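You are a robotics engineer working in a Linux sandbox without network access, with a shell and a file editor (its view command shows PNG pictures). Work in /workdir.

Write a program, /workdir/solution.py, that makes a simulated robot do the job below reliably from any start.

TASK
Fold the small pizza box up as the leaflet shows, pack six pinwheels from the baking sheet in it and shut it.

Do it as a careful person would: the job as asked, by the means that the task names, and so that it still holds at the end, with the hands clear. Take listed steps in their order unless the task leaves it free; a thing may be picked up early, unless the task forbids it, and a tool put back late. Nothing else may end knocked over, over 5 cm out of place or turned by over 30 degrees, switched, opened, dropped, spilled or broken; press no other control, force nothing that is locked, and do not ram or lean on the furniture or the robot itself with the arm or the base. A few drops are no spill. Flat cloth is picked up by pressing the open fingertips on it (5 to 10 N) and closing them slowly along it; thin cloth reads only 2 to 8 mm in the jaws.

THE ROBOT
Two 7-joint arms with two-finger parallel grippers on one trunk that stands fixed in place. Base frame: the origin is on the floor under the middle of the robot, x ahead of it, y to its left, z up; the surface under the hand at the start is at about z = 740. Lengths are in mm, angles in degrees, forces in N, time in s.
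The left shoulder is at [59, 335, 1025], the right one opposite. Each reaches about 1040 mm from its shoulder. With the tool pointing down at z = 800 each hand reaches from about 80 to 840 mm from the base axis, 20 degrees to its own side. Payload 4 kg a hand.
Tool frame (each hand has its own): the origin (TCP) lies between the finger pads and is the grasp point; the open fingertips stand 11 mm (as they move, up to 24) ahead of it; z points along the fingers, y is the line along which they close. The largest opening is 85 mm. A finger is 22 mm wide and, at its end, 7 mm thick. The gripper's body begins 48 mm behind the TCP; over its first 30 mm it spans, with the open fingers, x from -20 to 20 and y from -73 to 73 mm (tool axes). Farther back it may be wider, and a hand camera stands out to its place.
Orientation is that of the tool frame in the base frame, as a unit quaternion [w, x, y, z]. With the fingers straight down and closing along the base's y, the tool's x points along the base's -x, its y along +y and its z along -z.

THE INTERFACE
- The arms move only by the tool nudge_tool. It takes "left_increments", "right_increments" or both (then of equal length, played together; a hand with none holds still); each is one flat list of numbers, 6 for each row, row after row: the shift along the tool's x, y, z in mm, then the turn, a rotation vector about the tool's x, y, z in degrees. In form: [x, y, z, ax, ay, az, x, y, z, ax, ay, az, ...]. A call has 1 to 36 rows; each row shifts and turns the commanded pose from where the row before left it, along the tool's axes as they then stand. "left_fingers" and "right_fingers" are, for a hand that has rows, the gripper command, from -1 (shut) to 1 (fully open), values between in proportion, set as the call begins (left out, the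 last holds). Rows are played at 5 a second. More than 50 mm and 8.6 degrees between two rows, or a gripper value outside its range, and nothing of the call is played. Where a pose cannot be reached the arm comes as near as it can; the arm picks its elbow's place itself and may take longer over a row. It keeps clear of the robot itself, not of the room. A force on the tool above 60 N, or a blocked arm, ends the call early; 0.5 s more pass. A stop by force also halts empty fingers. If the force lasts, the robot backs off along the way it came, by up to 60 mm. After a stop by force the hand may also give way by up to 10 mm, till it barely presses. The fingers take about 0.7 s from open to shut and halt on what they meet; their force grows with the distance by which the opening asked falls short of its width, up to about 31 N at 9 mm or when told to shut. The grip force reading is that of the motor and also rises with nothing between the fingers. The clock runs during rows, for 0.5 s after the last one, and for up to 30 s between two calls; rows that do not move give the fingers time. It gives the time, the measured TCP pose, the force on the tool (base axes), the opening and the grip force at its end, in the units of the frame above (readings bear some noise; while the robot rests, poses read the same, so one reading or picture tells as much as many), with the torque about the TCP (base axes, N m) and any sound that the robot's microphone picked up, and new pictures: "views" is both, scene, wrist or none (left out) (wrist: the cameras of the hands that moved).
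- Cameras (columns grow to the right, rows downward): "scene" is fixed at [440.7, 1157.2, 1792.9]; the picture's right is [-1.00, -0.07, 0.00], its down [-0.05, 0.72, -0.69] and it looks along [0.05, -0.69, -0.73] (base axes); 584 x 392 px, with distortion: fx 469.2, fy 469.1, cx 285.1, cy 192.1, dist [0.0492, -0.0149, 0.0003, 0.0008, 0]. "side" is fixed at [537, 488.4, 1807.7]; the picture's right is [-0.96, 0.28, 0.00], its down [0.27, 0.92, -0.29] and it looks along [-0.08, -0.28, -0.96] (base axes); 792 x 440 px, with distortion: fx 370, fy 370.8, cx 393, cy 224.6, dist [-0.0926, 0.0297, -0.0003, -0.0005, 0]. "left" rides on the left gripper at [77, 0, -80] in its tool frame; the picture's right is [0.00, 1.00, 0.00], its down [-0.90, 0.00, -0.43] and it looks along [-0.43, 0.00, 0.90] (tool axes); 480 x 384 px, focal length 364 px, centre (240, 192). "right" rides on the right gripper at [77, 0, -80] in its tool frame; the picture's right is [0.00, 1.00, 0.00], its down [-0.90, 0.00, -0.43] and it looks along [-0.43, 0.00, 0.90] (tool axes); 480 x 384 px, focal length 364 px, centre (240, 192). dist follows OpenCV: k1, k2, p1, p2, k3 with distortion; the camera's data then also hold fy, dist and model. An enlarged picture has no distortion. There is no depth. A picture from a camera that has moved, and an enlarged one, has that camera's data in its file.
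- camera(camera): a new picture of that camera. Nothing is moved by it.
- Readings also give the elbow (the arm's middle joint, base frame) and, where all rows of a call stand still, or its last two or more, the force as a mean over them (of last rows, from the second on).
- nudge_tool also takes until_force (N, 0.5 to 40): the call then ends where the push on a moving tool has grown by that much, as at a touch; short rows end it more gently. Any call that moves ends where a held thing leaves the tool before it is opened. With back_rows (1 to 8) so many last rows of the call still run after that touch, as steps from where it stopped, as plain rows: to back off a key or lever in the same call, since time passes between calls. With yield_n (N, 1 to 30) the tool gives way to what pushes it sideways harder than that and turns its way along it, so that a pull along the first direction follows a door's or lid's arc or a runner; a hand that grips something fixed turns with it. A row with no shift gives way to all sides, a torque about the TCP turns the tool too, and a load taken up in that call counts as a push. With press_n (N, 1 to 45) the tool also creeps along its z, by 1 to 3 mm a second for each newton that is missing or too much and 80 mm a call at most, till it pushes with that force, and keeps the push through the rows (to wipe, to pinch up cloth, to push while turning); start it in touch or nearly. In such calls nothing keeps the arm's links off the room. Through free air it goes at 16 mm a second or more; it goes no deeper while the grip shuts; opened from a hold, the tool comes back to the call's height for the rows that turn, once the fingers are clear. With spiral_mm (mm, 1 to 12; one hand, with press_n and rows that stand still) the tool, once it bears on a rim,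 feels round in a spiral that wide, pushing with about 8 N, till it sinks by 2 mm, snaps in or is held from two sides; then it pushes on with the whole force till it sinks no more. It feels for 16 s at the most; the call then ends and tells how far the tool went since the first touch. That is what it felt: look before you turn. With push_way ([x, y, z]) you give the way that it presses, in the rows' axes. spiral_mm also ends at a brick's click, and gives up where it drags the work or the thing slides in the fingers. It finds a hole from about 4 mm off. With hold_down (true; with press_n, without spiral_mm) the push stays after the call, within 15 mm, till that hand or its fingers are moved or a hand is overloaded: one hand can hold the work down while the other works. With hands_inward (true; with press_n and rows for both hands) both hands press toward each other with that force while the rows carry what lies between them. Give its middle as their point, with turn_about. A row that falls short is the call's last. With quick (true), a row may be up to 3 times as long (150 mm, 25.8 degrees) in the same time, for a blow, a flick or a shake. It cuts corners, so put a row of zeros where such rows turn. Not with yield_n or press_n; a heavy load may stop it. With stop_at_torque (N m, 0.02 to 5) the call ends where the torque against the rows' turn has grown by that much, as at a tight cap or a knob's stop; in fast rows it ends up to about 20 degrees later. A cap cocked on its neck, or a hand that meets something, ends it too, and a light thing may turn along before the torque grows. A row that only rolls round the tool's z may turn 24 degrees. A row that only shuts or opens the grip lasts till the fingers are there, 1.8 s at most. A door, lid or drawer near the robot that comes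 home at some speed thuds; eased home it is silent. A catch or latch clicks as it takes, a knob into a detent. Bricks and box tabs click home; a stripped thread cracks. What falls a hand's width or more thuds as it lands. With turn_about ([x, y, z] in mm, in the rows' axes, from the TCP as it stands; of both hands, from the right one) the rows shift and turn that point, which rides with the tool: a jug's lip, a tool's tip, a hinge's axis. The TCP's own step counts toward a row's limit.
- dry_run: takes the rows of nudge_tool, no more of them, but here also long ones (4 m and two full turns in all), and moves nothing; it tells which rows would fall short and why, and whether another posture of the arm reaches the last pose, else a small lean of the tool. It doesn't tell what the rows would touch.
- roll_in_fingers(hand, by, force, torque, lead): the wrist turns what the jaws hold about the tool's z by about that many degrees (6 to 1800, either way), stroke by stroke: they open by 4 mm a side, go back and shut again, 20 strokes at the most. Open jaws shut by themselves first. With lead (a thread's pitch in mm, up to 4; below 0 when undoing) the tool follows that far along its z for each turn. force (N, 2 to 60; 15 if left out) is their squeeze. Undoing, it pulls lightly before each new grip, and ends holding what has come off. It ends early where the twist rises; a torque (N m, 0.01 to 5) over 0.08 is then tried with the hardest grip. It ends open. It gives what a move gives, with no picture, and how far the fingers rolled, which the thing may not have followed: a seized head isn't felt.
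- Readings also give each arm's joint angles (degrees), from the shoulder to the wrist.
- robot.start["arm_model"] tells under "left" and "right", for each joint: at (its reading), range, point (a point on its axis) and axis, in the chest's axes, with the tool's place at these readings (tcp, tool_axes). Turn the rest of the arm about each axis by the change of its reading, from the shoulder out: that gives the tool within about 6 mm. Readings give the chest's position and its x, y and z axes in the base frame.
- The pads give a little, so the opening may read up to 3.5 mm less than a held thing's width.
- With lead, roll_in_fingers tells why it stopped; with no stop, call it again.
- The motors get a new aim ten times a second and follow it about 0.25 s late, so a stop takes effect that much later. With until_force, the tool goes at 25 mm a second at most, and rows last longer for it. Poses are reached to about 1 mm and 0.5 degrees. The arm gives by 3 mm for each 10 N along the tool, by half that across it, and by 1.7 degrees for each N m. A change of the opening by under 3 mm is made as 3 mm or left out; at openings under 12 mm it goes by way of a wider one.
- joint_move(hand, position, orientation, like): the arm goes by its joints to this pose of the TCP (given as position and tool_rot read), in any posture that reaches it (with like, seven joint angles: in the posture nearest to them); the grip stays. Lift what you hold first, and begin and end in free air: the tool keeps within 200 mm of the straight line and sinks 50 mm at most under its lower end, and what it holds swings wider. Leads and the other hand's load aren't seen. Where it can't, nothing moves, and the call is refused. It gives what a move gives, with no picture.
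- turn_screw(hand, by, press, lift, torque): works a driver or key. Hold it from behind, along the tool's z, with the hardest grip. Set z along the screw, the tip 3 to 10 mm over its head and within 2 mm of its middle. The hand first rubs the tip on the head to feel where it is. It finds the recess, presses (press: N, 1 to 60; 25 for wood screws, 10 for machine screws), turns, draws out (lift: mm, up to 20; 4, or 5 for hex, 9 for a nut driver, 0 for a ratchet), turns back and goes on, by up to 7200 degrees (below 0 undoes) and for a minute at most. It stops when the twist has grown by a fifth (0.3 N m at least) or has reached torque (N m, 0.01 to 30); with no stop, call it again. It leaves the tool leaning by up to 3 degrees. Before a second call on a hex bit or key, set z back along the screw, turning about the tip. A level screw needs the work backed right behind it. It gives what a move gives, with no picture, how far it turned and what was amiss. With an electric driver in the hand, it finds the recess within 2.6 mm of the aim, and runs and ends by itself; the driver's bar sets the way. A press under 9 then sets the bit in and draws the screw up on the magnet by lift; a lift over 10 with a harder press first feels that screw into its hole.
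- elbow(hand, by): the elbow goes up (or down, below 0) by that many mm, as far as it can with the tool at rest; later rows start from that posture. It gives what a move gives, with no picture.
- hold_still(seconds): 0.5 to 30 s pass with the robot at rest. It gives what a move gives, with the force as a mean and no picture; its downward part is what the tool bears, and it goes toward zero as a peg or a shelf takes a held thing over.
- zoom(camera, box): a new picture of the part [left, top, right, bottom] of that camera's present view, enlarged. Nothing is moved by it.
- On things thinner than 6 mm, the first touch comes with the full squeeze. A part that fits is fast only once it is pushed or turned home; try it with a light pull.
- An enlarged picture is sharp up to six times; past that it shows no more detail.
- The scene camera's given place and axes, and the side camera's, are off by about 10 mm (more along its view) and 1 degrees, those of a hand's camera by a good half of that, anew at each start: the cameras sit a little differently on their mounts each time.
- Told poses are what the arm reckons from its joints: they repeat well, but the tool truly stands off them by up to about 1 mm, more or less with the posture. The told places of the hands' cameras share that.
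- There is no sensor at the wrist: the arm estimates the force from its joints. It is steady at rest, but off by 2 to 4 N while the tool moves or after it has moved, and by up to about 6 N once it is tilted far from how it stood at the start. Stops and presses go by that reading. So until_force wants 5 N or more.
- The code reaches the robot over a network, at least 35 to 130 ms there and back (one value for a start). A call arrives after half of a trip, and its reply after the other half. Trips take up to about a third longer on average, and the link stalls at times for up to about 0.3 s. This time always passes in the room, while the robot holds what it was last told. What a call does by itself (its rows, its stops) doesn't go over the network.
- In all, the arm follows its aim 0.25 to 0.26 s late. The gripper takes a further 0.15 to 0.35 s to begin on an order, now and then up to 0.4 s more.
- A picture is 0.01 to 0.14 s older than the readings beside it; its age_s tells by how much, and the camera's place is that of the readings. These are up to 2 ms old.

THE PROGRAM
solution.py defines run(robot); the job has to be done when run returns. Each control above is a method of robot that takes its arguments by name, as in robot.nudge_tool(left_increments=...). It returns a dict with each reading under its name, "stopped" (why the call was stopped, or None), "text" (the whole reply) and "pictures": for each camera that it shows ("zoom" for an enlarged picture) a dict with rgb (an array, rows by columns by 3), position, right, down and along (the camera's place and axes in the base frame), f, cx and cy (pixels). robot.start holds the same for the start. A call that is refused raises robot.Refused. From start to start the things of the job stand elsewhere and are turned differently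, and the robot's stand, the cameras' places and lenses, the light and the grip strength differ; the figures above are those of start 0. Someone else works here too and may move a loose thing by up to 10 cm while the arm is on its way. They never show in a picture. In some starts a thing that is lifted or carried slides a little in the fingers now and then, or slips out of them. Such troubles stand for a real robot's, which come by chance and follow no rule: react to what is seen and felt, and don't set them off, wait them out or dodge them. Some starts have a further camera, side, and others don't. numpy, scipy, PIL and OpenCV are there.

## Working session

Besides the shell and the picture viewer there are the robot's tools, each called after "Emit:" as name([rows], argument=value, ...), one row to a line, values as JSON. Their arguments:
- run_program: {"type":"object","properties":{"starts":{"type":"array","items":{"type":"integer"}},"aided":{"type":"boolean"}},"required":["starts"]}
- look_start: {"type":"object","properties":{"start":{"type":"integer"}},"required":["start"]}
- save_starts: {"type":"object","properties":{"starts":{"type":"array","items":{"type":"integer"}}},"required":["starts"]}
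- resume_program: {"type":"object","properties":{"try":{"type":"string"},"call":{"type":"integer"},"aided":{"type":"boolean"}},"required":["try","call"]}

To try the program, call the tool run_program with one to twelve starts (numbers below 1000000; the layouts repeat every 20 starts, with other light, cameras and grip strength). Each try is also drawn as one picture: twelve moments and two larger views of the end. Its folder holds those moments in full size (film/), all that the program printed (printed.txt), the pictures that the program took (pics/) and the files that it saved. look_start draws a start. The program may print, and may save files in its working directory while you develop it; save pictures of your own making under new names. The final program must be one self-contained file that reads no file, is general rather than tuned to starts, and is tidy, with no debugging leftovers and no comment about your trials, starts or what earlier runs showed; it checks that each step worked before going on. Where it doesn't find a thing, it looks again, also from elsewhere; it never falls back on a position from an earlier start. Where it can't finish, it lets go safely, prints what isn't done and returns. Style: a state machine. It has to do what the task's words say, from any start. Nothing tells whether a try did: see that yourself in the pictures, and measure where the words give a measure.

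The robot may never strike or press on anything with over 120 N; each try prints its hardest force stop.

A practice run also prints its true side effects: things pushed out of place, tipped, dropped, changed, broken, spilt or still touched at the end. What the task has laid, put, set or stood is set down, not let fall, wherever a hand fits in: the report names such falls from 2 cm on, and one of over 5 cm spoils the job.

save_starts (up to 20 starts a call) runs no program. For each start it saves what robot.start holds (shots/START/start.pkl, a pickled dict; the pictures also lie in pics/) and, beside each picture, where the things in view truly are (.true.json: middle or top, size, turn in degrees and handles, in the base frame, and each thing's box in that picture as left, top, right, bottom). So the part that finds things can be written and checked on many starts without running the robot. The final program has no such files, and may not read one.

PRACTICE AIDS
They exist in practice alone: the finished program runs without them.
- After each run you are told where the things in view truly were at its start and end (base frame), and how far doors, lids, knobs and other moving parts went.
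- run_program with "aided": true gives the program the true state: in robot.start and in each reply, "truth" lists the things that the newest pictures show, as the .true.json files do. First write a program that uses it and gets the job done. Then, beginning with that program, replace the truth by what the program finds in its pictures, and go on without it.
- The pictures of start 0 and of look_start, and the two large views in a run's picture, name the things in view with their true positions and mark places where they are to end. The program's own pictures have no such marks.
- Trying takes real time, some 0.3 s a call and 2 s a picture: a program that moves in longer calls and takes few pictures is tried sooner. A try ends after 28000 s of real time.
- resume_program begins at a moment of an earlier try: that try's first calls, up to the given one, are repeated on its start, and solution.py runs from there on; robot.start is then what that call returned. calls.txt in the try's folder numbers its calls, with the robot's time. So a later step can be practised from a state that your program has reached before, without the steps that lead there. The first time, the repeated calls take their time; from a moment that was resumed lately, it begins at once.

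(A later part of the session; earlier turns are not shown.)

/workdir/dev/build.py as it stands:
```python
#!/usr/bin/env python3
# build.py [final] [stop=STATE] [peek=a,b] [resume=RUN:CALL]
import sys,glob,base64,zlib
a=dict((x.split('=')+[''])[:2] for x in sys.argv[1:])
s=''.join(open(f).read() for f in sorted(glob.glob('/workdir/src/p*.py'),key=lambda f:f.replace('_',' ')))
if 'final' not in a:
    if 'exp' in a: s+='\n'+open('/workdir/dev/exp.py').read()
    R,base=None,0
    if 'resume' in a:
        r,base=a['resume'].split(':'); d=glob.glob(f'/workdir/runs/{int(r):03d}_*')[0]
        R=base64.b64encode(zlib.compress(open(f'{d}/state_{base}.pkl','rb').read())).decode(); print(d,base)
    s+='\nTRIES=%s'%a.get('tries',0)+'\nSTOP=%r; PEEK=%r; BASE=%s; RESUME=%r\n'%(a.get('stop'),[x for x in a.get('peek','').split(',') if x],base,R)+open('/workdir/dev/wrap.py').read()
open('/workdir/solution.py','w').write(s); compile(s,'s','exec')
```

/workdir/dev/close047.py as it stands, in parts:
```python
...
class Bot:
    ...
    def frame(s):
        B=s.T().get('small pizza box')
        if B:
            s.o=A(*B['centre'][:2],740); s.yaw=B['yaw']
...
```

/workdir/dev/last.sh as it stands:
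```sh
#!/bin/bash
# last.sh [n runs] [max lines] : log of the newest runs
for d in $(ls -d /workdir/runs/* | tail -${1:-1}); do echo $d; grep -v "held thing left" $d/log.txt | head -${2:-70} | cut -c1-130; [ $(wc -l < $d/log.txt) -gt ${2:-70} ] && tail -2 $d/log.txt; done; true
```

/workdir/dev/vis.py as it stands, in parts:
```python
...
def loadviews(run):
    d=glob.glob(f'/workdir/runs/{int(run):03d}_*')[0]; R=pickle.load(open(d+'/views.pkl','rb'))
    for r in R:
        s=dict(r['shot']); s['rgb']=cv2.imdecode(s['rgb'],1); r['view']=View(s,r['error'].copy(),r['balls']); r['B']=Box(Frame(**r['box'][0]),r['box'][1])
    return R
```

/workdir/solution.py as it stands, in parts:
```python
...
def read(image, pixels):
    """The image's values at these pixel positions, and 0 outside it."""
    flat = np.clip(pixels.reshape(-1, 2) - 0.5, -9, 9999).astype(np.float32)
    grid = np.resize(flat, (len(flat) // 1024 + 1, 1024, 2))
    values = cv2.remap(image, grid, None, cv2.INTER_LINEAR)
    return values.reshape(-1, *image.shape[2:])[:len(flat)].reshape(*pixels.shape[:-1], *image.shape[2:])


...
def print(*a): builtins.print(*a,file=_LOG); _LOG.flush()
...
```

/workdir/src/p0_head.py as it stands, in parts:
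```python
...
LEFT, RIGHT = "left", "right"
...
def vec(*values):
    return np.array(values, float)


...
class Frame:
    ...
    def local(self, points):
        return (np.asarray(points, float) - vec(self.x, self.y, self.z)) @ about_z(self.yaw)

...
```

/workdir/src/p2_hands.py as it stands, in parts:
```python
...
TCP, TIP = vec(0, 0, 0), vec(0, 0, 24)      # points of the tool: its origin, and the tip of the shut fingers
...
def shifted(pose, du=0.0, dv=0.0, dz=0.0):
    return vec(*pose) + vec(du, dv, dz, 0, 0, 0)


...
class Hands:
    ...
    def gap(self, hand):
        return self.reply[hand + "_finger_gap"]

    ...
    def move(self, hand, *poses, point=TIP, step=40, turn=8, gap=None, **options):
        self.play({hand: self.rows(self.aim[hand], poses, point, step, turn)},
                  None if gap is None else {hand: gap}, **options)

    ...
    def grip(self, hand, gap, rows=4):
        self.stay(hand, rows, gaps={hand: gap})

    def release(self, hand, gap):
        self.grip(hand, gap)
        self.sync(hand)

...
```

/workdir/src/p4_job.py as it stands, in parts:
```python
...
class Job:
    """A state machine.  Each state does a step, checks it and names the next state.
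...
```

View /tmp/a.png

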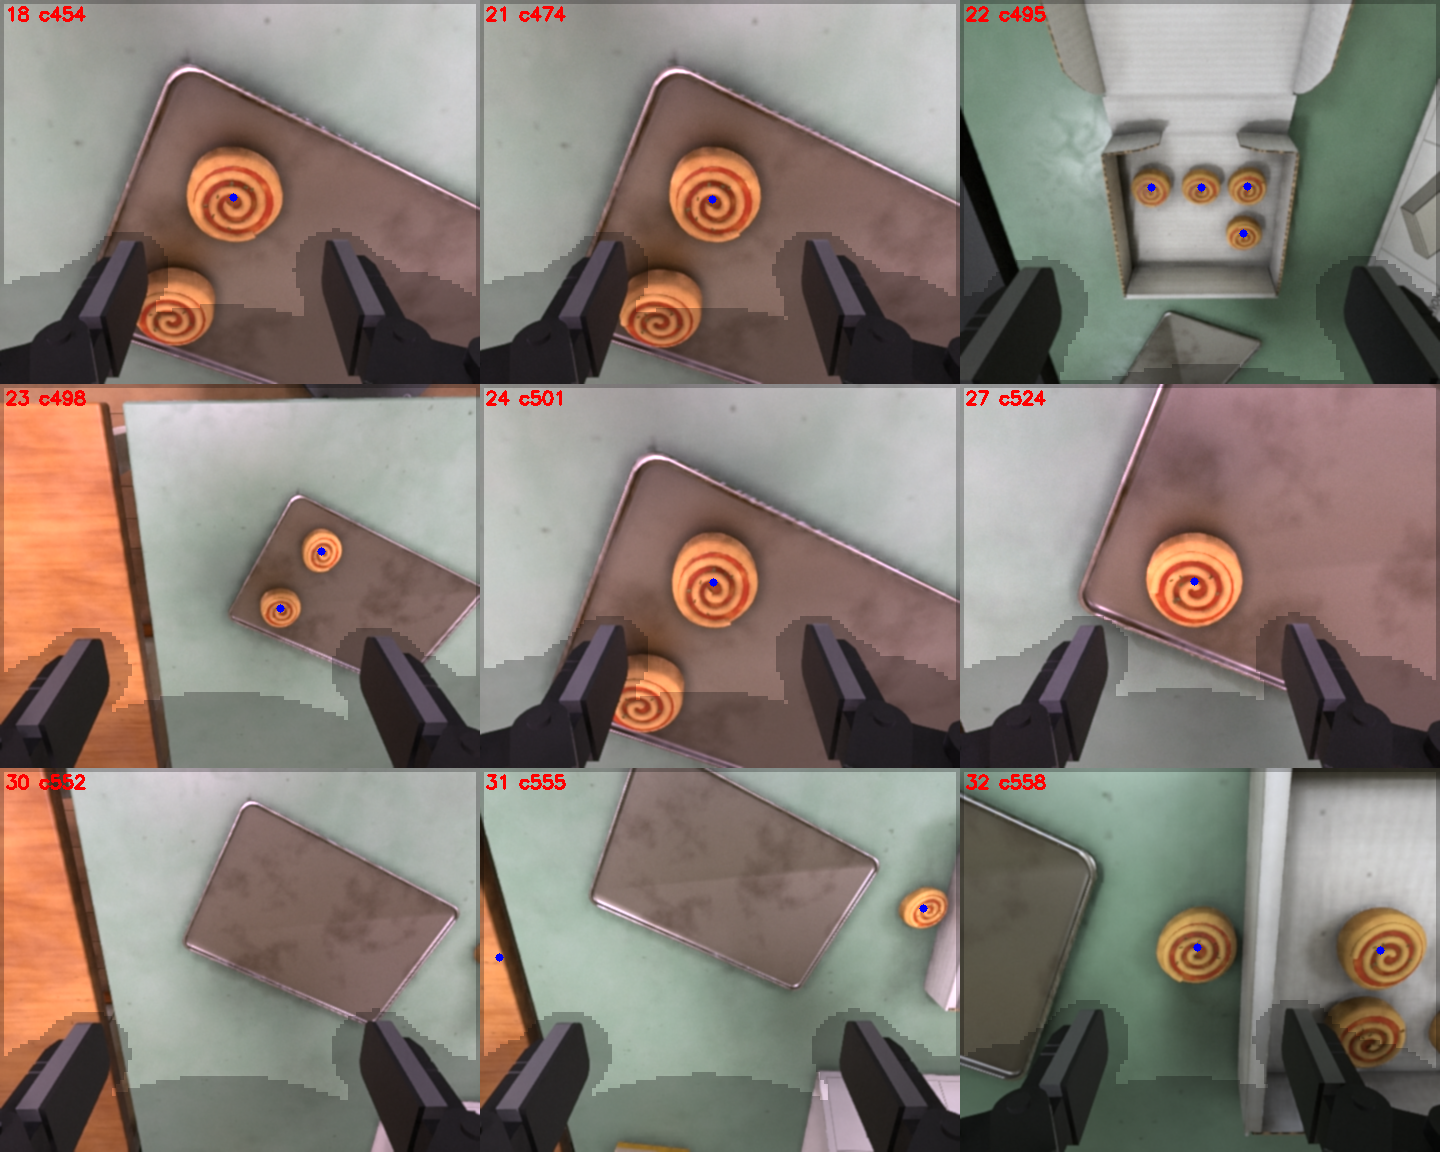

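```bash
cd /workdir; cat > /tmp/t.py <<'E'
exec(open('/workdir/dev/vis.py').read())
R=loadviews(53)
print([ (p['size']) for p in R[35]['P']]); print(R[35]['P'][0])
E
python3 /tmp/t.py; grep -v "^[0-9]* camer" runs/053_start7/trace.txt | awk '$1<=467' | grep " r tip" | awk '$8<12 {printf "%s:%s,%s%s ", $1,$13,$14,(/held/?"!":""); if ($13=="g52.7"||$13=="g53.1"||$13=="g53.5") print ""}'; echo; sed -n '/^def run(robot)/,$p' runs/041_*/solution.py | cut -c1-220; grep -h "" runs/041_*/log.txt | head -30 | cut -c1-110
```

```text
[[45.0, 44.0, 23.0], [45.0, 44.0, 23.0], [45.0, 44.0, 23.0], [45.0, 44.0, 23.0], [45.0, 44.0, 23.0], [45.0, 44.0, 23.0]]
{'name': 'pinwheel', 'centre': [500.0, 165.0, 754.0], 'size': [45.0, 44.0, 23.0], 'yaw': -105.0, 'tilt': 0, 'foot_top_z': [743.0, 766.0]}
338:g61.9,f0 339:g48.1,f0 340:g43.7,f1 341:g47.7,f0 342:g43.3,f2 343:g47.2,f0 344:g43.3,f3 345:g46.8,f0 346:g43.3,f4! 347:g43.3,f3! 348:g43.7,f8! 349:g42.8,f4 356:g42.8,f4 357:g53.1,f0 
369:g62.4,f0 370:g48.3,f0 371:g44.1,f2 372:g47.7,f0 373:g43.7,f2 374:g47.7,f0 375:g48.1,f2! 376:g42.4,f1 377:g46.0,f0 378:g42.0,f2 379:g45.6,f0 380:g41.6,f2 381:g45.1,f0 382:g50.0,f1! 383:g40.3,f3 390:g40.3,f2 391:g53.1,f0 
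403:g61.9,f0 404:g48.1,f0 405:g44.1,f2 406:g47.7,f0 407:g44.1,f3 408:g47.7,f0 409:g43.7,f3 416:g44.1,f3 417:g53.5,f0 
429:g62.4,f0 430:g48.3,f0 431:g44.1,f1 432:g47.7,f0 433:g43.7,f2 434:g47.2,f0 435:g42.8,f4 442:g42.8,f4 443:g53.5,f0 
455:g62.4,f0 456:g48.3,f0 457:g44.1,f1 458:g47.7,f0 459:g43.7,f2 460:g47.2,f0 461:g42.8,f5 
def run(robot):
    b=Bot(robot); h=R_
    b.grip(h,fcmd(40)); b.sync(h); b.go(h,(0,-98,120))
    PW=[(480,-151),(410,-116),(374,-187),(444,-222),(408,-294),(338,-259)]
    spots=[(55,45),(0,45),(-55,45),(55,-40),(0,-40),(-55,-40)]
    S=lambda t: print(t,'gap',b.last[h+'_finger_gap'],'f',b.last[h+'_finger_force'],b.last[h+'_force'])
    for p,q,g in zip(PW,spots,(43,42,41,44,40,42)):
        x=b.B(A(*p,740))
        b.go(h,(x[0],x[1],110,0,0,0),pt=Z0,f=fcmd(62)); b.go(h,(x[0],x[1],23,0,0,0),pt=Z0,step=20); S('down')
        b.grip(h,fcmd(50),4); S('50')
        b.grip(h,fcmd(g),5); S('ask %d'%g)
        b.go(h,(x[0],x[1],100,0,0,0),pt=Z0,step=20,views='wrist'); S('up')
        b.go(h,(*q,100,0,0,0),(*q,22.5,0,0,0),pt=Z0,step=25); S('placed')
        b.grip(h,fcmd(56),4); b.sync(h); b.go(h,(*q,110,0,0,0),pt=Z0)
    b.go(h,(0,-60,250,0,0,0),views='both'); b.snap((0,0,30),200); print(b.tr())
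    print([(x['centre']) for x in b.last['truth'] if x['name']=='pinwheel'] if isinstance(b.last['truth'],list) else '')
down gap 62.4 f 0.0 [-2.9, 0.1, -0.9]
50 gap 50.4 f 0.4 [-1.7, -1.9, 5.4]
ask 43 gap 43.3 f 7.1 [-1.3, 0.0, 5.6]
up gap 42.8 f 6.5 [-0.7, -1.1, 0.1]
placed gap 43.3 f 7.2 [-2.8, 1.9, 4.1]
down gap 62.4 f 0.9 [-0.4, -0.1, 4.3]
50 gap 50.4 f 0.1 [0.6, -0.1, 3.2]
ask 42 gap 43.3 f 3.8 [-1.6, -0.8, 5.6]
up gap 43.3 f 3.5 [-0.8, -1.3, 0.7]
placed gap 43.3 f 3.8 [-2.5, 0.9, 0.8]
down gap 62.8 f 0.1 [-1.2, 0.9, 1.4]
50 gap 49.6 f 0.0 [-1.7, 0.6, 5.1]
ask 41 gap 43.3 f 7.0 [-1.5, -1.0, 7.0]
up gap 43.3 f 6.3 [-0.8, 0.2, -1.4]
placed gap 43.3 f 6.5 [-2.4, -2.7, 8.3]
down gap 63.2 f 2.4 [-3.4, -0.4, 11.6]
50 gap 48.7 f 1.5 [-1.0, 1.5, 8.4]
ask 44 gap 42.8 f 6.5 [-1.2, -0.3, 8.9]
up gap 42.4 f 4.6 [-1.9, 0.6, 2.1]
placed gap 42.8 f 4.9 [-2.3, -0.3, 4.0]
down gap 61.9 f 0.0 [-2.9, 1.6, 10.2]
50 gap 50.4 f 1.2 [-3.9, -1.8, 8.3]
ask 40 gap 42.4 f 6.5 [-1.0, -0.8, 11.7]
up gap 42.4 f 6.8 [-0.3, 0.6, 0.5]
placed gap 42.0 f 8.0 [-2.9, -1.6, 8.0]
down gap 62.8 f 0.0 [0.1, -1.8, 3.3]
50 gap 50.0 f 5.0 [-4.0, 1.0, 15.4]
ask 42 gap 43.7 f 3.8 [-3.0, 0.3, 20.0]
up gap 43.7 f 3.5 [-0.1, 1.4, -0.2]
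placed gap 43.7 f 4.3 [-2.0, -3.1, 11.6]
```

```bash
cd /workdir; cat > dev/exp.py <<'E'
def _pk(self):
    h=self.hands; S=h.robot
    PW=[(480,-151),(410,-116),(374,-187),(444,-222),(408,-294),(338,-259)]
    for p,(ask,app,z) in zip(PW,((43.3,3.3,32),(42.8,3.3,32),(42.8,7,32),(42.2,3.3,32),(42.2,7,30),(41.2,7,30))):
        u,v,_=self.box.frame.local((*p,0)); g=vec(u,v,z,0,0,0)
        h.move(RIGHT,shifted(g,dz=50),g,point=TCP,step=25,gap=62); out=''
        for k in range(9):
            h.grip(RIGHT,ask+max(app,6),1)
            if app<6: h.grip(RIGHT,ask+app+3.2,1); h.grip(RIGHT,ask+app,1)
            n=S.n; h.grip(RIGHT,ask,4); out+=' %.1f,%.1f%s'%(h.gap(RIGHT),h.reply['right_finger_force'],'!'*(S.n-n-1))
        h.move(RIGHT,shifted(g,dz=8),point=TCP,step=8); out+=' up %.1f'%h.reply['right_finger_force']
        h.move(RIGHT,g,point=TCP,step=4); h.release(RIGHT,60); h.move(RIGHT,shifted(g,dz=50),point=TCP)
        print(ask,app,out)
    return 'done'
Job.pack=_pk
E
dev/build.py exp resume=51:327 tries=1
```

```text
/workdir/runs/051_start7 327
```

Emit:
resume_program(try="runs/051_start7", call=327)

```text
start 7: the program ran to its end; ended at 934 s after 196 calls; force stops 0; side effects: pz pinwheel broken; picture: runs/054_start7/film.png
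truly, at the start (base frame, mm): small pizza box middle [453.0, 176.0, 741.0], turned 0.0 degrees; pinwheel middle [374.0, -187.0, 755.0], turned 144.0 degrees; small pizza box inside top [453.0, 178.0, 743.0], turned 0.0 degrees; pinwheel middle [408.0, -294.0, 755.0], turned 133.0 degrees; pinwheel middle [480.0, -151.0, 755.0], turned -162.0 degrees; pinwheel middle [444.0, -222.0, 755.0], turned -23.0 degrees; pinwheel middle [338.0, -259.0, 755.0], turned -109.0 degrees; pinwheel middle [410.0, -116.0, 755.0], turned -106.0 degrees; small pizza box right front ear middle [574.0, 48.0, 741.0], turned to -0.0 degrees (shut 90.0, open 0.0); small pizza box right side middle [575.0, 176.0, 741.0], turned to 0.0 degrees (shut 90.0, open 0.0); small pizza box front wall middle [453.0, 50.0, 741.0], turned to -0.0 degrees (shut 90.0, open 0.0); small pizza box wall top middle [452.0, 22.0, 741.0], turned to -0.0 degrees (shut 90.0, open 0.0); small pizza box inner wall middle [452.0, -5.0, 741.0], turned to 0.0 degrees (shut 90.0, open 0.0); pizza box leaflet middle [775.0, 113.0, 873.0], turned -94.0 degrees; baking sheet middle [409.0, -205.0, 744.0], turned 153.0 degrees; box of yellow cornmeal middle [835.0, -330.0, 825.0], turned -100.0 degrees
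truly, at the end (base frame, mm): small pizza box middle [444.0, 126.0, 741.0], turned 0.0 degrees; pinwheel middle [374.0, -187.0, 755.0], turned 144.0 degrees; small pizza box inside top [444.0, 128.0, 743.0], turned 0.0 degrees; pinwheel middle [408.0, -294.0, 755.0], turned 133.0 degrees; pinwheel middle [480.0, -151.0, 755.0], turned -162.0 degrees; pinwheel middle [444.0, -222.0, 755.0], turned -23.0 degrees; pinwheel middle [338.0, -259.0, 755.0], turned -108.0 degrees; pinwheel middle [410.0, -116.0, 755.0], turned -105.0 degrees; baking sheet middle [409.0, -205.0, 744.0], turned 153.0 degrees; small pizza box wall top middle [443.0, 27.0, 791.0], turned to 80.7 degrees (shut 90.0, open 0.0); small pizza box front wall middle [443.0, 24.0, 766.0], turned to 89.5 degrees (shut 90.0, open 0.0); small pizza box inner wall middle [444.0, 31.0, 768.0], turned to 98.3 degrees (shut 90.0, open 0.0); small pizza box lid flap middle [447.0, 457.0, 844.0], turned to 65.6 degrees (shut 90.0, open 0.0); small pizza box right lid wing middle [546.0, 361.0, 810.0], turned to 65.4 degrees (shut 90.0, open 0.0); small pizza box lid middle [446.0, 364.0, 792.0], turned to -1.6 degrees (shut 90.0, open 0.0); small pizza box left lid wing middle [345.0, 363.0, 809.0], turned to 60.6 degrees (shut 90.0, open 0.0)
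truly, parts that move: small pizza box right front ear turns from 90 (shut) to 0 (open) degrees: -0 at the start, -0 to -0 on the way, -0 at the end; small pizza box right side turns from 90 (shut) to 0 (open) degrees: 0 at the start, 0 to 88.9 on the way, 88.9 at the end; small pizza box front wall turns from 90 (shut) to 0 (open) degrees: -0 at the start, -0 to 89.5 on the way, 89.5 at the end; small pizza box wall top turns from 90 (shut) to 0 (open) degrees: -0 at the start, -0 to 80.7 on the way, 80.7 at the end; small pizza box inner wall turns from 90 (shut) to 0 (open) degrees: 0 at the start, 0 to 98.3 on the way, 98.3 at the end; small pizza box left side turns from 90 (shut) to 0 (open) degrees: 88.9 at the start, 88.9 to 88.9 on the way, 88.9 at the end; small pizza box right back ear turns from 90 (shut) to 0 (open) degrees: 85.9 at the start, 85.9 to 85.9 on the way, 85.9 at the end; small pizza box left back ear turns from 90 (shut) to 0 (open) degrees: 83.4 at the start, 83.4 to 83.4 on the way, 83.4 at the end
```

```bash
cd /workdir; dev/last.sh
```

```text
/workdir/runs/054_start7
== pack call 327 t0 real1
43.3 3.3  44.1,1.6 44.1,0.1! 44.1,0.0 44.1,0.1 42.8,0.0 42.8,0.0 42.8,0.0 42.8,0.1 42.8,0.1 up 0.1
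42.8 3.3  43.7,1.5 42.4,0.1! 42.4,0.0 42.4,0.0 42.4,0.0 42.4,0.0 42.4,0.0 42.4,0.1 42.4,0.1 up 0.1
42.8 7  43.7,3.1 43.3,1.0! 43.3,0.5 43.3,0.4 43.7,0.6 43.7,0.2 43.7,0.0 43.7,0.0 42.8,1.7 up 1.1
42.2 3.3  43.3,3.1 43.3,3.4 43.3,2.5 42.8,4.3 43.3,2.4 43.3,3.5 43.3,3.2 43.3,3.7 43.3,3.6 up 3.6
42.2 7  43.3,3.6 43.3,3.6 43.3,4.0 43.3,3.6 43.3,3.4 43.3,3.4 43.3,3.7 43.3,3.5 43.3,3.2 up 3.3
41.2 7  42.8,4.9 43.3,4.3 42.8,5.3 43.3,3.9 42.8,6.6 43.3,4.6 42.8,5.4 43.3,3.9 41.2,0.0! up 0.2
The box is folded, packed with six pinwheels and shut.
end call 523 t934 real266
```

```bash
cd /workdir; wc -l src/*.py dev/*.py
```

```text
   195 src/p0_head.py
   269 src/p1_vision.py
    63 src/p1b_table.py
    44 src/p1c_food.py
   226 src/p2_hands.py
   379 src/p3_fold.py
   392 src/p4_job.py
    13 dev/build.py
   311 dev/close047.py
    15 dev/exp.py
    49 dev/kin.py
    15 dev/lay.py
    72 dev/lib0.py
   293 dev/lib1.py
    15 dev/m.py
    54 dev/reach.py
    17 dev/rect.py
    14 dev/resight.py
     7 dev/show.py
    20 dev/vis.py
    90 dev/wrap.py
  2553 total
```

```bash
cd /workdir; cat src/p0_head.py src/p1_vision.py
```

```text
"""Fold the small pizza box, pack six pinwheels in it and shut it.

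Lengths are in mm, angles in degrees.  The box frame has its origin on the
table under the middle of the box's floor; u points away from the robot, v
toward the lid and z up.  A hand's attitude is (lean toward u, lean toward v,
roll); at roll 0 its camera is on the robot's side and its jaws close along v.
A pose is a point followed by an attitude.
"""
import math
import re
from dataclasses import dataclass, field, replace

import cv2
import numpy as np
from scipy.spatial.transform import Rotation

LEFT, RIGHT = "left", "right"
NEAR, FAR = -1, 1                 # the two sides of the box, as signs of u
TABLE_Z = 740.0


class Trouble(Exception):
    """A step did not turn out as it should."""


# ---------------------------------------------------------------- geometry

def vec(*values):
    return np.array(values, float)


def sin(angle):
    return math.sin(math.radians(angle))


def cos(angle):
    return math.cos(math.radians(angle))


def unit(v):
    return v / np.linalg.norm(v, axis=-1, keepdims=True)


def about_z(angle):
    return np.array([[cos(angle), -sin(angle), 0], [sin(angle), cos(angle), 0], [0, 0, 1]])


def turned(rotation_vector):
    return cv2.Rodrigues(np.radians(np.asarray(rotation_vector, float)))[0]


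def wrapped(angle):
    return (angle + 180) % 360 - 180


def heading(angle):
    """The direction that rises from +v by this angle."""
    return vec(0, cos(angle), sin(angle))


U, V, UP = np.eye(3)


@dataclass(frozen=True)
class Frame:
    """An upright frame that stands on the table."""
    x: float = 0.0
    y: float = 0.0
    yaw: float = 0.0
    z: float = TABLE_Z

    def world(self, points):
        return np.asarray(points, float) @ about_z(self.yaw).T + vec(self.x, self.y, self.z)

    def local(self, points):
        return (np.asarray(points, float) - vec(self.x, self.y, self.z)) @ about_z(self.yaw)

    def offset(self, other):
        """How far apart two placings of the box are, at its walls."""
        return math.hypot(self.x - other.x, self.y - other.y) + 2 * abs(wrapped(self.yaw - other.yaw))


# ---------------------------------------------------------------- the blank

HALF_CARD = 1.5
SIDE_HINGE, SIDE_HEIGHT, EAR_HINGE = 96.5, 49.6, 98.2
FRONT_HINGE, TOP_HINGE, INNER_HINGE, INNER_EDGE = -101.6, -150.7, -157.3, -204.5
BACK_HINGE, LID_HINGE, FLAP_HINGE, WING_HINGE = 101.4, 150.5, 343.5, 92.7
WALL_HEIGHT, LID_LENGTH = LID_HINGE - BACK_HINGE, FLAP_HINGE - LID_HINGE
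DOUBLE_WALL = -98.3               # middle of the locked front wall


@dataclass(frozen=True)
class Panel:
    """A piece of the blank as it lies flat: its hinge, its outline and its cut edges."""
    parent: str
    hinge: tuple
    outward: tuple
    outline: list
    cuts: list


def side_name(su):
    return "near side" if su == NEAR else "far side"


def ear_name(su, sv):
    return ("near " if su == NEAR else "far ") + ("front ear" if sv < 0 else "back ear")


def wing_name(su):
    return "near wing" if su == NEAR else "far wing"


def make_blank():
    def across(parent, hinge, sv, edge, cut_end=False):
        other = [(-u, v) for u, v in reversed(edge)]
        cuts = [edge + other] if cut_end else [edge, other]
        return Panel(parent, (0, hinge), (0, sv), edge + other, cuts)

    panels = {
        "floor": Panel("", (0, 0), (0, 1), [(su * SIDE_HINGE, v) for su, v in (
            (1, FRONT_HINGE), (1, BACK_HINGE), (-1, BACK_HINGE), (-1, FRONT_HINGE))], []),
        "front wall": across("floor", FRONT_HINGE, -1, [(98.7, FRONT_HINGE), (98.7, TOP_HINGE)]),
        "wall top": across("front wall", TOP_HINGE, -1, [(94, TOP_HINGE), (94, INNER_HINGE)]),
        "inner wall": across("wall top", INNER_HINGE, -1, [
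            (94, INNER_HINGE), (91, INNER_EDGE), (71, INNER_EDGE), (69, -207.5), (38.5, -207.5),
            (36.5, INNER_EDGE)], True),
        "back wall": across("floor", BACK_HINGE, 1, [(97.2, BACK_HINGE), (97.2, LID_HINGE)]),
        "lid": Panel("back wall", (0, LID_HINGE), (0, 1), [(su * WING_HINGE, v) for su, v in (
            (1, LID_HINGE), (1, FLAP_HINGE), (-1, FLAP_HINGE), (-1, LID_HINGE))], []),
        "flap": across("lid", FLAP_HINGE, 1, [(87.8, FLAP_HINGE), (76.3, 385.2)], True),
    }
    edge = SIDE_HINGE + SIDE_HEIGHT
    ears = {sv: [(u, sv * v) for u, v in ((100, EAR_HINGE), (100, end), (134.5, end), (145.4, end - 21),
                                          (145.4, EAR_HINGE))] for sv, end in ((-1, 158.2), (1, 156))}
    wing = [(WING_HINGE, 156.3), (101, 158.8), (108.5, 163.8), (116, 172.4), (124, 184.7), (133.5, 202.5),
            (133.5, 321), (WING_HINGE, 338.5)]
    for su in (NEAR, FAR):
        def mirrored(points):
            return [(su * u, v) for u, v in points]
        side = mirrored([(SIDE_HINGE, -EAR_HINGE), (edge, -EAR_HINGE), (edge, EAR_HINGE),
                         (SIDE_HINGE, EAR_HINGE)])
        panels[side_name(su)] = Panel("floor", (su * SIDE_HINGE, 0), (su, 0), side, [side[1:3]])
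        for sv, ear in ears.items():
            panels[ear_name(su, sv)] = Panel(side_name(su), (0, sv * EAR_HINGE), (0, sv),
                                             mirrored(ear), [mirrored(ear)])
        panels[wing_name(su)] = Panel("lid", (su * WING_HINGE, 0), (su, 0), mirrored(wing), [mirrored(wing)])
    return panels


BLANK = make_blank()


def fold(angles):
    """For each panel, the rotation and shift that take it from flat to its place in the box frame."""
    placed = {"": (np.eye(3), np.zeros(3))}
    for name, panel in BLANK.items():
        rotation, shift = placed[panel.parent]
        if angles.get(name):
            own = turned(angles[name] * vec(panel.outward[1], -panel.outward[0], 0))
            hinge = vec(*panel.hinge, HALF_CARD)
            rotation, shift = rotation @ own, shift + rotation @ (hinge - own @ hinge)
        placed[name] = rotation, shift
    return placed


def inside(points, polygon):
    """Which of the 2-d points lie in the polygon."""
    a = np.asarray(polygon, float)
    b = np.roll(a, -1, axis=0)
    x, y = points[:, :1], points[:, 1:2]
    crossing = a[:, 0] + (y - a[:, 1]) * (b[:, 0] - a[:, 0]) / (b[:, 1] - a[:, 1] + 1e-9)
    return (((a[:, 1] > y) != (b[:, 1] > y)) & (x < crossing)).sum(axis=1) % 2 == 1


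def sample_edges(spacing=5.0):
    """Points along the cut edges of the flat blank: panel, point and outward direction."""
    names, points, normals = [], [], []
    for name, panel in BLANK.items():
        for cut in panel.cuts:
            for a, b in zip(np.array(cut[:-1], float), np.array(cut[1:], float)):
                count = int(np.linalg.norm(b - a) / spacing)
                normal = unit(vec(b[1] - a[1], a[0] - b[0]))
                if inside(((a + b) / 2 + normal / 2)[None], panel.outline)[0]:
                    normal = -normal
                for k in range(count):
                    names.append(name)
                    points.append((*(a + (b - a) * (k + 1) / (count + 1)), HALF_CARD))
                    normals.append((*normal, 0))
    return np.array(names), np.array(points), np.array(normals)


EDGE_PANEL, EDGE_POINT, EDGE_NORMAL = sample_edges()
EDGES_OF = {name: np.flatnonzero(EDGE_PANEL == name) for name in BLANK}


# ---------------------------------------------------------------- seeing the box

def sample_folds(spacing=6.0):
    """Points along the creases of the flat blank: panel, point and the crease's direction."""
    names, points, tangents = [], [], []
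    for name, panel in BLANK.items():
        if panel.parent:
            a, b = vec(*panel.outline[0], HALF_CARD), vec(*panel.outline[-1], HALF_CARD)
            count = int(np.linalg.norm(b - a) / spacing)
            names += [name] * count
            points += [a + (b - a) * (k + 1) / (count + 1) for k in range(count)]
            tangents += [unit(b - a)] * count
    return np.array(names), np.array(points), np.array(tangents)


FOLD_PANEL, FOLD_POINT, FOLD_TANGENT = sample_folds()
FRONT_EARS = [ear_name(su, -1) for su in (NEAR, FAR)]
PANEL_NUMBER = {name: k for k, name in enumerate(BLANK)}
EDGE_NUMBER = np.array([PANEL_NUMBER[name] for name in EDGE_PANEL])
FOLD_NUMBER = np.array([PANEL_NUMBER[name] for name in FOLD_PANEL])


@dataclass(frozen=True)
class Box:
    """Where the box stands and how far each of its panels is folded."""
    frame: Frame
    angles: dict = field(default_factory=dict)

    def having(self, angles):
        return Box(self.frame, {**self.angles, **angles})

    def angle(self, name):
        return self.angles.get(name, 0.0)

    def placings(self):
        """Rotations and shifts that take each flat panel to its place in the base frame."""
        placed = fold(self.angles)
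        return (np.array([about_z(self.frame.yaw) @ placed[name][0] for name in BLANK]),
                self.frame.world([placed[name][1] for name in BLANK]))


def rotate_each(rotations, vectors):
    return np.einsum("nij,nj->ni", rotations, vectors)


def first_hit(placings, eye, targets):
    """How far, as a share of the way to each target, the ray from the eye runs till it meets card."""
    nearest = np.full(len(targets), np.inf)
    for panel, rotation, shift in zip(BLANK.values(), *placings):
        start, rays = (eye - shift) @ rotation, (targets - eye) @ rotation
        share = (HALF_CARD - start[2]) / (rays[:, 2] + 1e-9)
        met = (share > 0) & inside(start[:2] + share[:, None] * rays[:, :2], panel.outline)
        nearest[met] = np.minimum(nearest[met], share[met])
    return nearest


def read(image, pixels):
    """The image's values at these pixel positions, and 0 outside it."""
    flat = np.clip(pixels.reshape(-1, 2) - 0.5, -9, 9999).astype(np.float32)
    grid = np.resize(flat, (len(flat) // 1024 + 1, 1024, 2))
    values = cv2.remap(image, grid, None, cv2.INTER_LINEAR)
    return values.reshape(-1, *image.shape[2:])[:len(flat)].reshape(*pixels.shape[:-1], *image.shape[2:])


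class View:
    """A hand camera's picture.

    `error` is the camera's calibration, shared by all its pictures: a shift and
    a turn in its own axes, and how many pixels bright things bloom.
    `robot` lists balls (middle, radius) that cover the arms.
    """

    def __init__(self, picture, error, robot):
        self.error = error
        self.position = np.asarray(picture["position"], float)
        self.axes = unit(np.array([picture[k] for k in ("right", "down", "along")], float))
        self.focal, self.centre = picture["f"], vec(picture["cx"], picture["cy"])
        rgb = cv2.GaussianBlur(np.asarray(picture["rgb"], np.float32), (0, 0), 0.6)
        least = rgb.min(axis=2)
        card = rgb[least >= np.percentile(least, 92)].mean(axis=0)
        self.rgb = rgb * (200 / np.maximum(card, 1))
        self.white = self.rgb.min(axis=2) - np.ptp(self.rgb, axis=2)
        rays = self.rays(np.indices(least.shape)[::-1, ::4, ::4].transpose(1, 2, 0) + 2.0)
        clear = np.ones(rays.shape[:2], np.float32)
        for middle, radius in robot:
            way = middle - self.eye
            if way @ way > (radius + 5) ** 2:
                clear[rays @ way > math.sqrt(way @ way - radius ** 2)] = 0
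        self.clear = np.pad(np.kron(clear, np.ones((4, 4), np.float32))[4:-4, 4:-4], 4)

    @property
    def eye(self):
        return self.position + self.error[:3] @ self.axes

    def project(self, points):
        seen = (points - self.eye) @ (turned(self.error[3:6]).T @ self.axes).T
        return self.centre + self.focal * seen[..., :2] / np.maximum(seen[..., 2:], 1.0)

    def rays(self, pixels):
        flat = (np.asarray(pixels, float) - self.centre) / self.focal
        return unit(np.concatenate([flat, np.ones_like(flat[..., :1])], -1) @ turned(self.error[3:6]).T @ self.axes)

    def ground(self, pixels, z):
        """Where the rays through these pixels reach the height z."""
        rays = self.rays(pixels)
        return self.eye + rays * (z - self.eye[2]) / np.minimum(rays[..., 2:], -1e-3)

    def shows(self, pixels):
        return read(self.clear, pixels) > 0.99


@dataclass
class Contour:
    """Points of the box at which a picture should step from bright card to something darker."""
    panel: np.ndarray             # number of the panel
    flat: np.ndarray              # the point on the flat blank
    point: np.ndarray             # the point in the base frame
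    outward: np.ndarray           # square to the edge and to the line of sight

    def __getitem__(self, chosen):
        return Contour(self.panel[chosen], self.flat[chosen], self.point[chosen], self.outward[chosen])

    def moved(self, placings):
        return rotate_each(placings[0][self.panel], self.flat) + placings[1][self.panel]


def contour(box, eye):
    """The cut edges that show from the eye, and the creases that stand out against the table."""
    placings = rotations, shifts = box.placings()
    turn = rotations[EDGE_NUMBER]
    rays = unit(rotate_each(turn, EDGE_POINT) + shifts[EDGE_NUMBER] - eye)
    facing = np.sum(turn[:, :, 2] * rays, axis=1)
    outward = unit(np.cross(rotate_each(turn, np.cross(EDGE_NORMAL, UP)), rays))
    outward *= np.sign(np.sum(outward * rotate_each(turn, EDGE_NORMAL), axis=1))[:, None]
    flat = EDGE_POINT - HALF_CARD * np.sign(facing)[:, None] * UP
    cuts = Contour(EDGE_NUMBER, flat, rotate_each(turn, flat) + shifts[EDGE_NUMBER], outward)
    enclosed = np.isin(EDGE_PANEL, FRONT_EARS) & (box.angle("inner wall") > 90)
    parts = [cuts[~enclosed & (abs(facing) > 0.1) & (first_hit(placings, eye, cuts.point) > 0.995)
                  & (first_hit(placings, eye, cuts.point + 4.5 * outward) > 1.02)]]
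    turn = rotations[FOLD_NUMBER]
    middle = rotate_each(turn, FOLD_POINT) + shifts[FOLD_NUMBER]
    across = unit(np.cross(rotate_each(turn, FOLD_TANGENT), middle - eye))
    for outward in (across, -across):
        flat = FOLD_POINT + HALF_CARD * np.einsum("nji,nj->ni", turn, outward)
        folds = Contour(FOLD_NUMBER, flat, middle + HALF_CARD * outward, outward)
        parts.append(folds[np.isinf(first_hit(placings, eye, middle + outward))
                           & np.isinf(first_hit(placings, eye, middle + 7 * outward))
                           & np.isfinite(first_hit(placings, eye, middle - 3 * outward))])
    return Contour(*(np.concatenate([getattr(part, k) for part in parts])
                     for k in ("panel", "flat", "point", "outward")))


def contrast(bright, dark):
    return (bright - dark) / (abs(bright) + abs(dark) + 30)


def trace(view, box, reach):
    """Seek each contour point's step in the picture, up to `reach` pixels off.

    Gives the points that the picture shows, their directions in it, the
    pixels where the steps are, and whether a step was found.
    """
    edge = contour(box, view.eye)
    pixels = view.project(edge.point)
    normals = unit(view.project(edge.point + edge.outward) - pixels + 1e-9)
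    shown = view.shows(pixels - 3 * normals) & view.shows(pixels + 3 * normals)
    edge, pixels, normals = edge[shown], pixels[shown], normals[shown]
    offsets = np.arange(-reach - 1.5, reach + 1.6, 0.5)
    along = normals[:, ::-1] * vec(1, -1)
    lines = pixels[:, None] + offsets[:, None] * normals[:, None]
    profile = sum(read(view.white, lines + k * along[:, None]) for k in (-2, 0, 2)) / 3
    drop = profile[:, :-4] - profile[:, 4:]
    weighted = drop * np.exp(-0.5 * (offsets[2:-2] / reach) ** 2)
    peak = (drop[:, 1:-1] >= drop[:, :-2]) & (drop[:, 1:-1] > drop[:, 2:])
    rows = np.arange(len(drop))
    best = np.argmax(np.where(peak, weighted[:, 1:-1], -1), axis=1) + 1
    before, at, after = (drop[rows, best + k] for k in (-1, 0, 1))
    shift = offsets[best + 2] + 0.25 * (after - before) / np.maximum(2 * at - before - after, 1e-6)
    found = peak[rows, best - 1] & (contrast(profile[rows, best], profile[rows, best + 4]) > 0.06)
    return edge, normals, pixels + np.where(found, shift, 0)[:, None] * normals, found


@dataclass
class Sighting:
    """A fit of the box to pictures."""
    box: Box
    share: float                  # of the contour points in view, those that lie on a step
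    spread: float                 # how loosely the pictures fix the box's place, mm
    panel_shares: dict            # the same share for each panel with enough points in view

    @property
    def good(self):
        return self.share > 0.6 and self.spread < 1.5


CAMERA_TOLERANCE = vec(6, 6, 8, 0.8, 0.8, 0.8, 0.5)


def fit(views, box, loose=None, cameras=(), reaches=(12, 8, 5, 3, 3, 2)):
    """Fit the box's place, the `loose` angles (name: tolerance) and these cameras' errors."""
    loose = loose or {}
    first = np.concatenate([[box.frame.x, box.frame.y, box.frame.yaw], [box.angle(k) for k in loose], *cameras])
    tolerance = np.concatenate([[100, 100, 30], list(loose.values()), *[CAMERA_TOLERANCE] * len(cameras)])

    def apply(values):
        for error, new in zip(cameras, values[3 + len(loose):].reshape(-1, 7)):
            error[:] = new
        return Box(Frame(*values[:3], box.frame.z), {**box.angles, **dict(zip(loose, values[3:]))})

    def misfit(values):
        placings = apply(values).placings()
        return np.concatenate([
            np.sum((view.project(edge.moved(placings)) - pixels) * normals, axis=1) + view.error[6]
            for view, (edge, normals, pixels, _) in zip(views, traces)])

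    values = first.copy()
    for reach in reaches:
        traces = [trace(view, apply(values), reach) for view in views]
        found = np.concatenate([each[3] for each in traces])
        gaps = misfit(values)
        slopes = np.array([misfit(values + 0.01 * step) - gaps for step in np.eye(len(values))]).T / 0.01
        change = np.zeros(len(values))
        for _ in range(5):
            weight = found / (1 + ((gaps + slopes @ change) / (0.25 * reach)) ** 2)
            stiffness = slopes.T @ (weight[:, None] * slopes) + np.diag(tolerance ** -2.0)
            change = -np.linalg.solve(stiffness, slopes.T @ (weight * gaps) + (values - first) / tolerance ** 2)
        values = values + change
    hit = found & (abs(misfit(values)) < 1.5)
    panel = np.concatenate([each[0].panel for each in traces])
    spread = math.sqrt(np.diag(np.linalg.inv(stiffness))[:3] @ vec(1, 1, 4))
    shares = {name: hit[panel == k].mean() for name, k in PANEL_NUMBER.items() if (panel == k).sum() >= 6}
    return Sighting(apply(values), hit.sum() / max(len(hit), 1), spread, shares)


def search(view, box, span, turn, step=9.0):
    """The best match for the box within `span` mm and `turn` degrees of where it is expected."""
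    edge = contour(box, view.eye)[::3]
    points, outward = box.frame.local(edge.point), edge.outward @ about_z(box.frame.yaw)
    white = cv2.GaussianBlur(view.white, (0, 0), 1.5)
    grid = np.arange(-span, span + 1, step)
    shifts = np.stack(np.meshgrid(grid, grid, [0.0]), -1).reshape(-1, 1, 3)
    best = -np.inf, box
    for yaw in box.frame.yaw + np.arange(-turn, turn + 1, step / 3):
        frame = replace(box.frame, yaw=yaw)
        inner, outer = (view.project(frame.world(points + d * outward) + shifts) for d in (-0.8 * step, 0.8 * step))
        match = np.clip(contrast(read(white, inner), read(white, outer)) / 0.15, -0.5, 1) - 0.4
        score = np.sum(match * (view.shows(inner) & view.shows(outer)), axis=1)
        if score.max() > best[0]:
            dx, dy, _ = shifts[score.argmax(), 0]
            best = score.max(), Box(replace(frame, x=frame.x + dx, y=frame.y + dy), box.angles)
    return best[1]


def scan_angle(views, box, names, angles):
    """The angle of the panel names[0] at which the pictures best show the edges of these panels."""
    numbers = [PANEL_NUMBER[name] for name in names]
    scores = []
    for angle in angles:
        score = 0.0
        for view in views:
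            edge = contour(box.having({names[0]: angle}), view.eye)
            edge = edge[np.isin(edge.panel, numbers)]
            inner, outer = (view.project(edge.point + d * edge.outward) for d in (-2, 2))
            match = np.clip(contrast(read(view.white, inner), read(view.white, outer)) / 0.15, -0.5, 1) - 0.3
            score += np.sum(match * view.shows(inner))
        scores.append(score)
    return float(angles[int(np.argmax(scores))])
```

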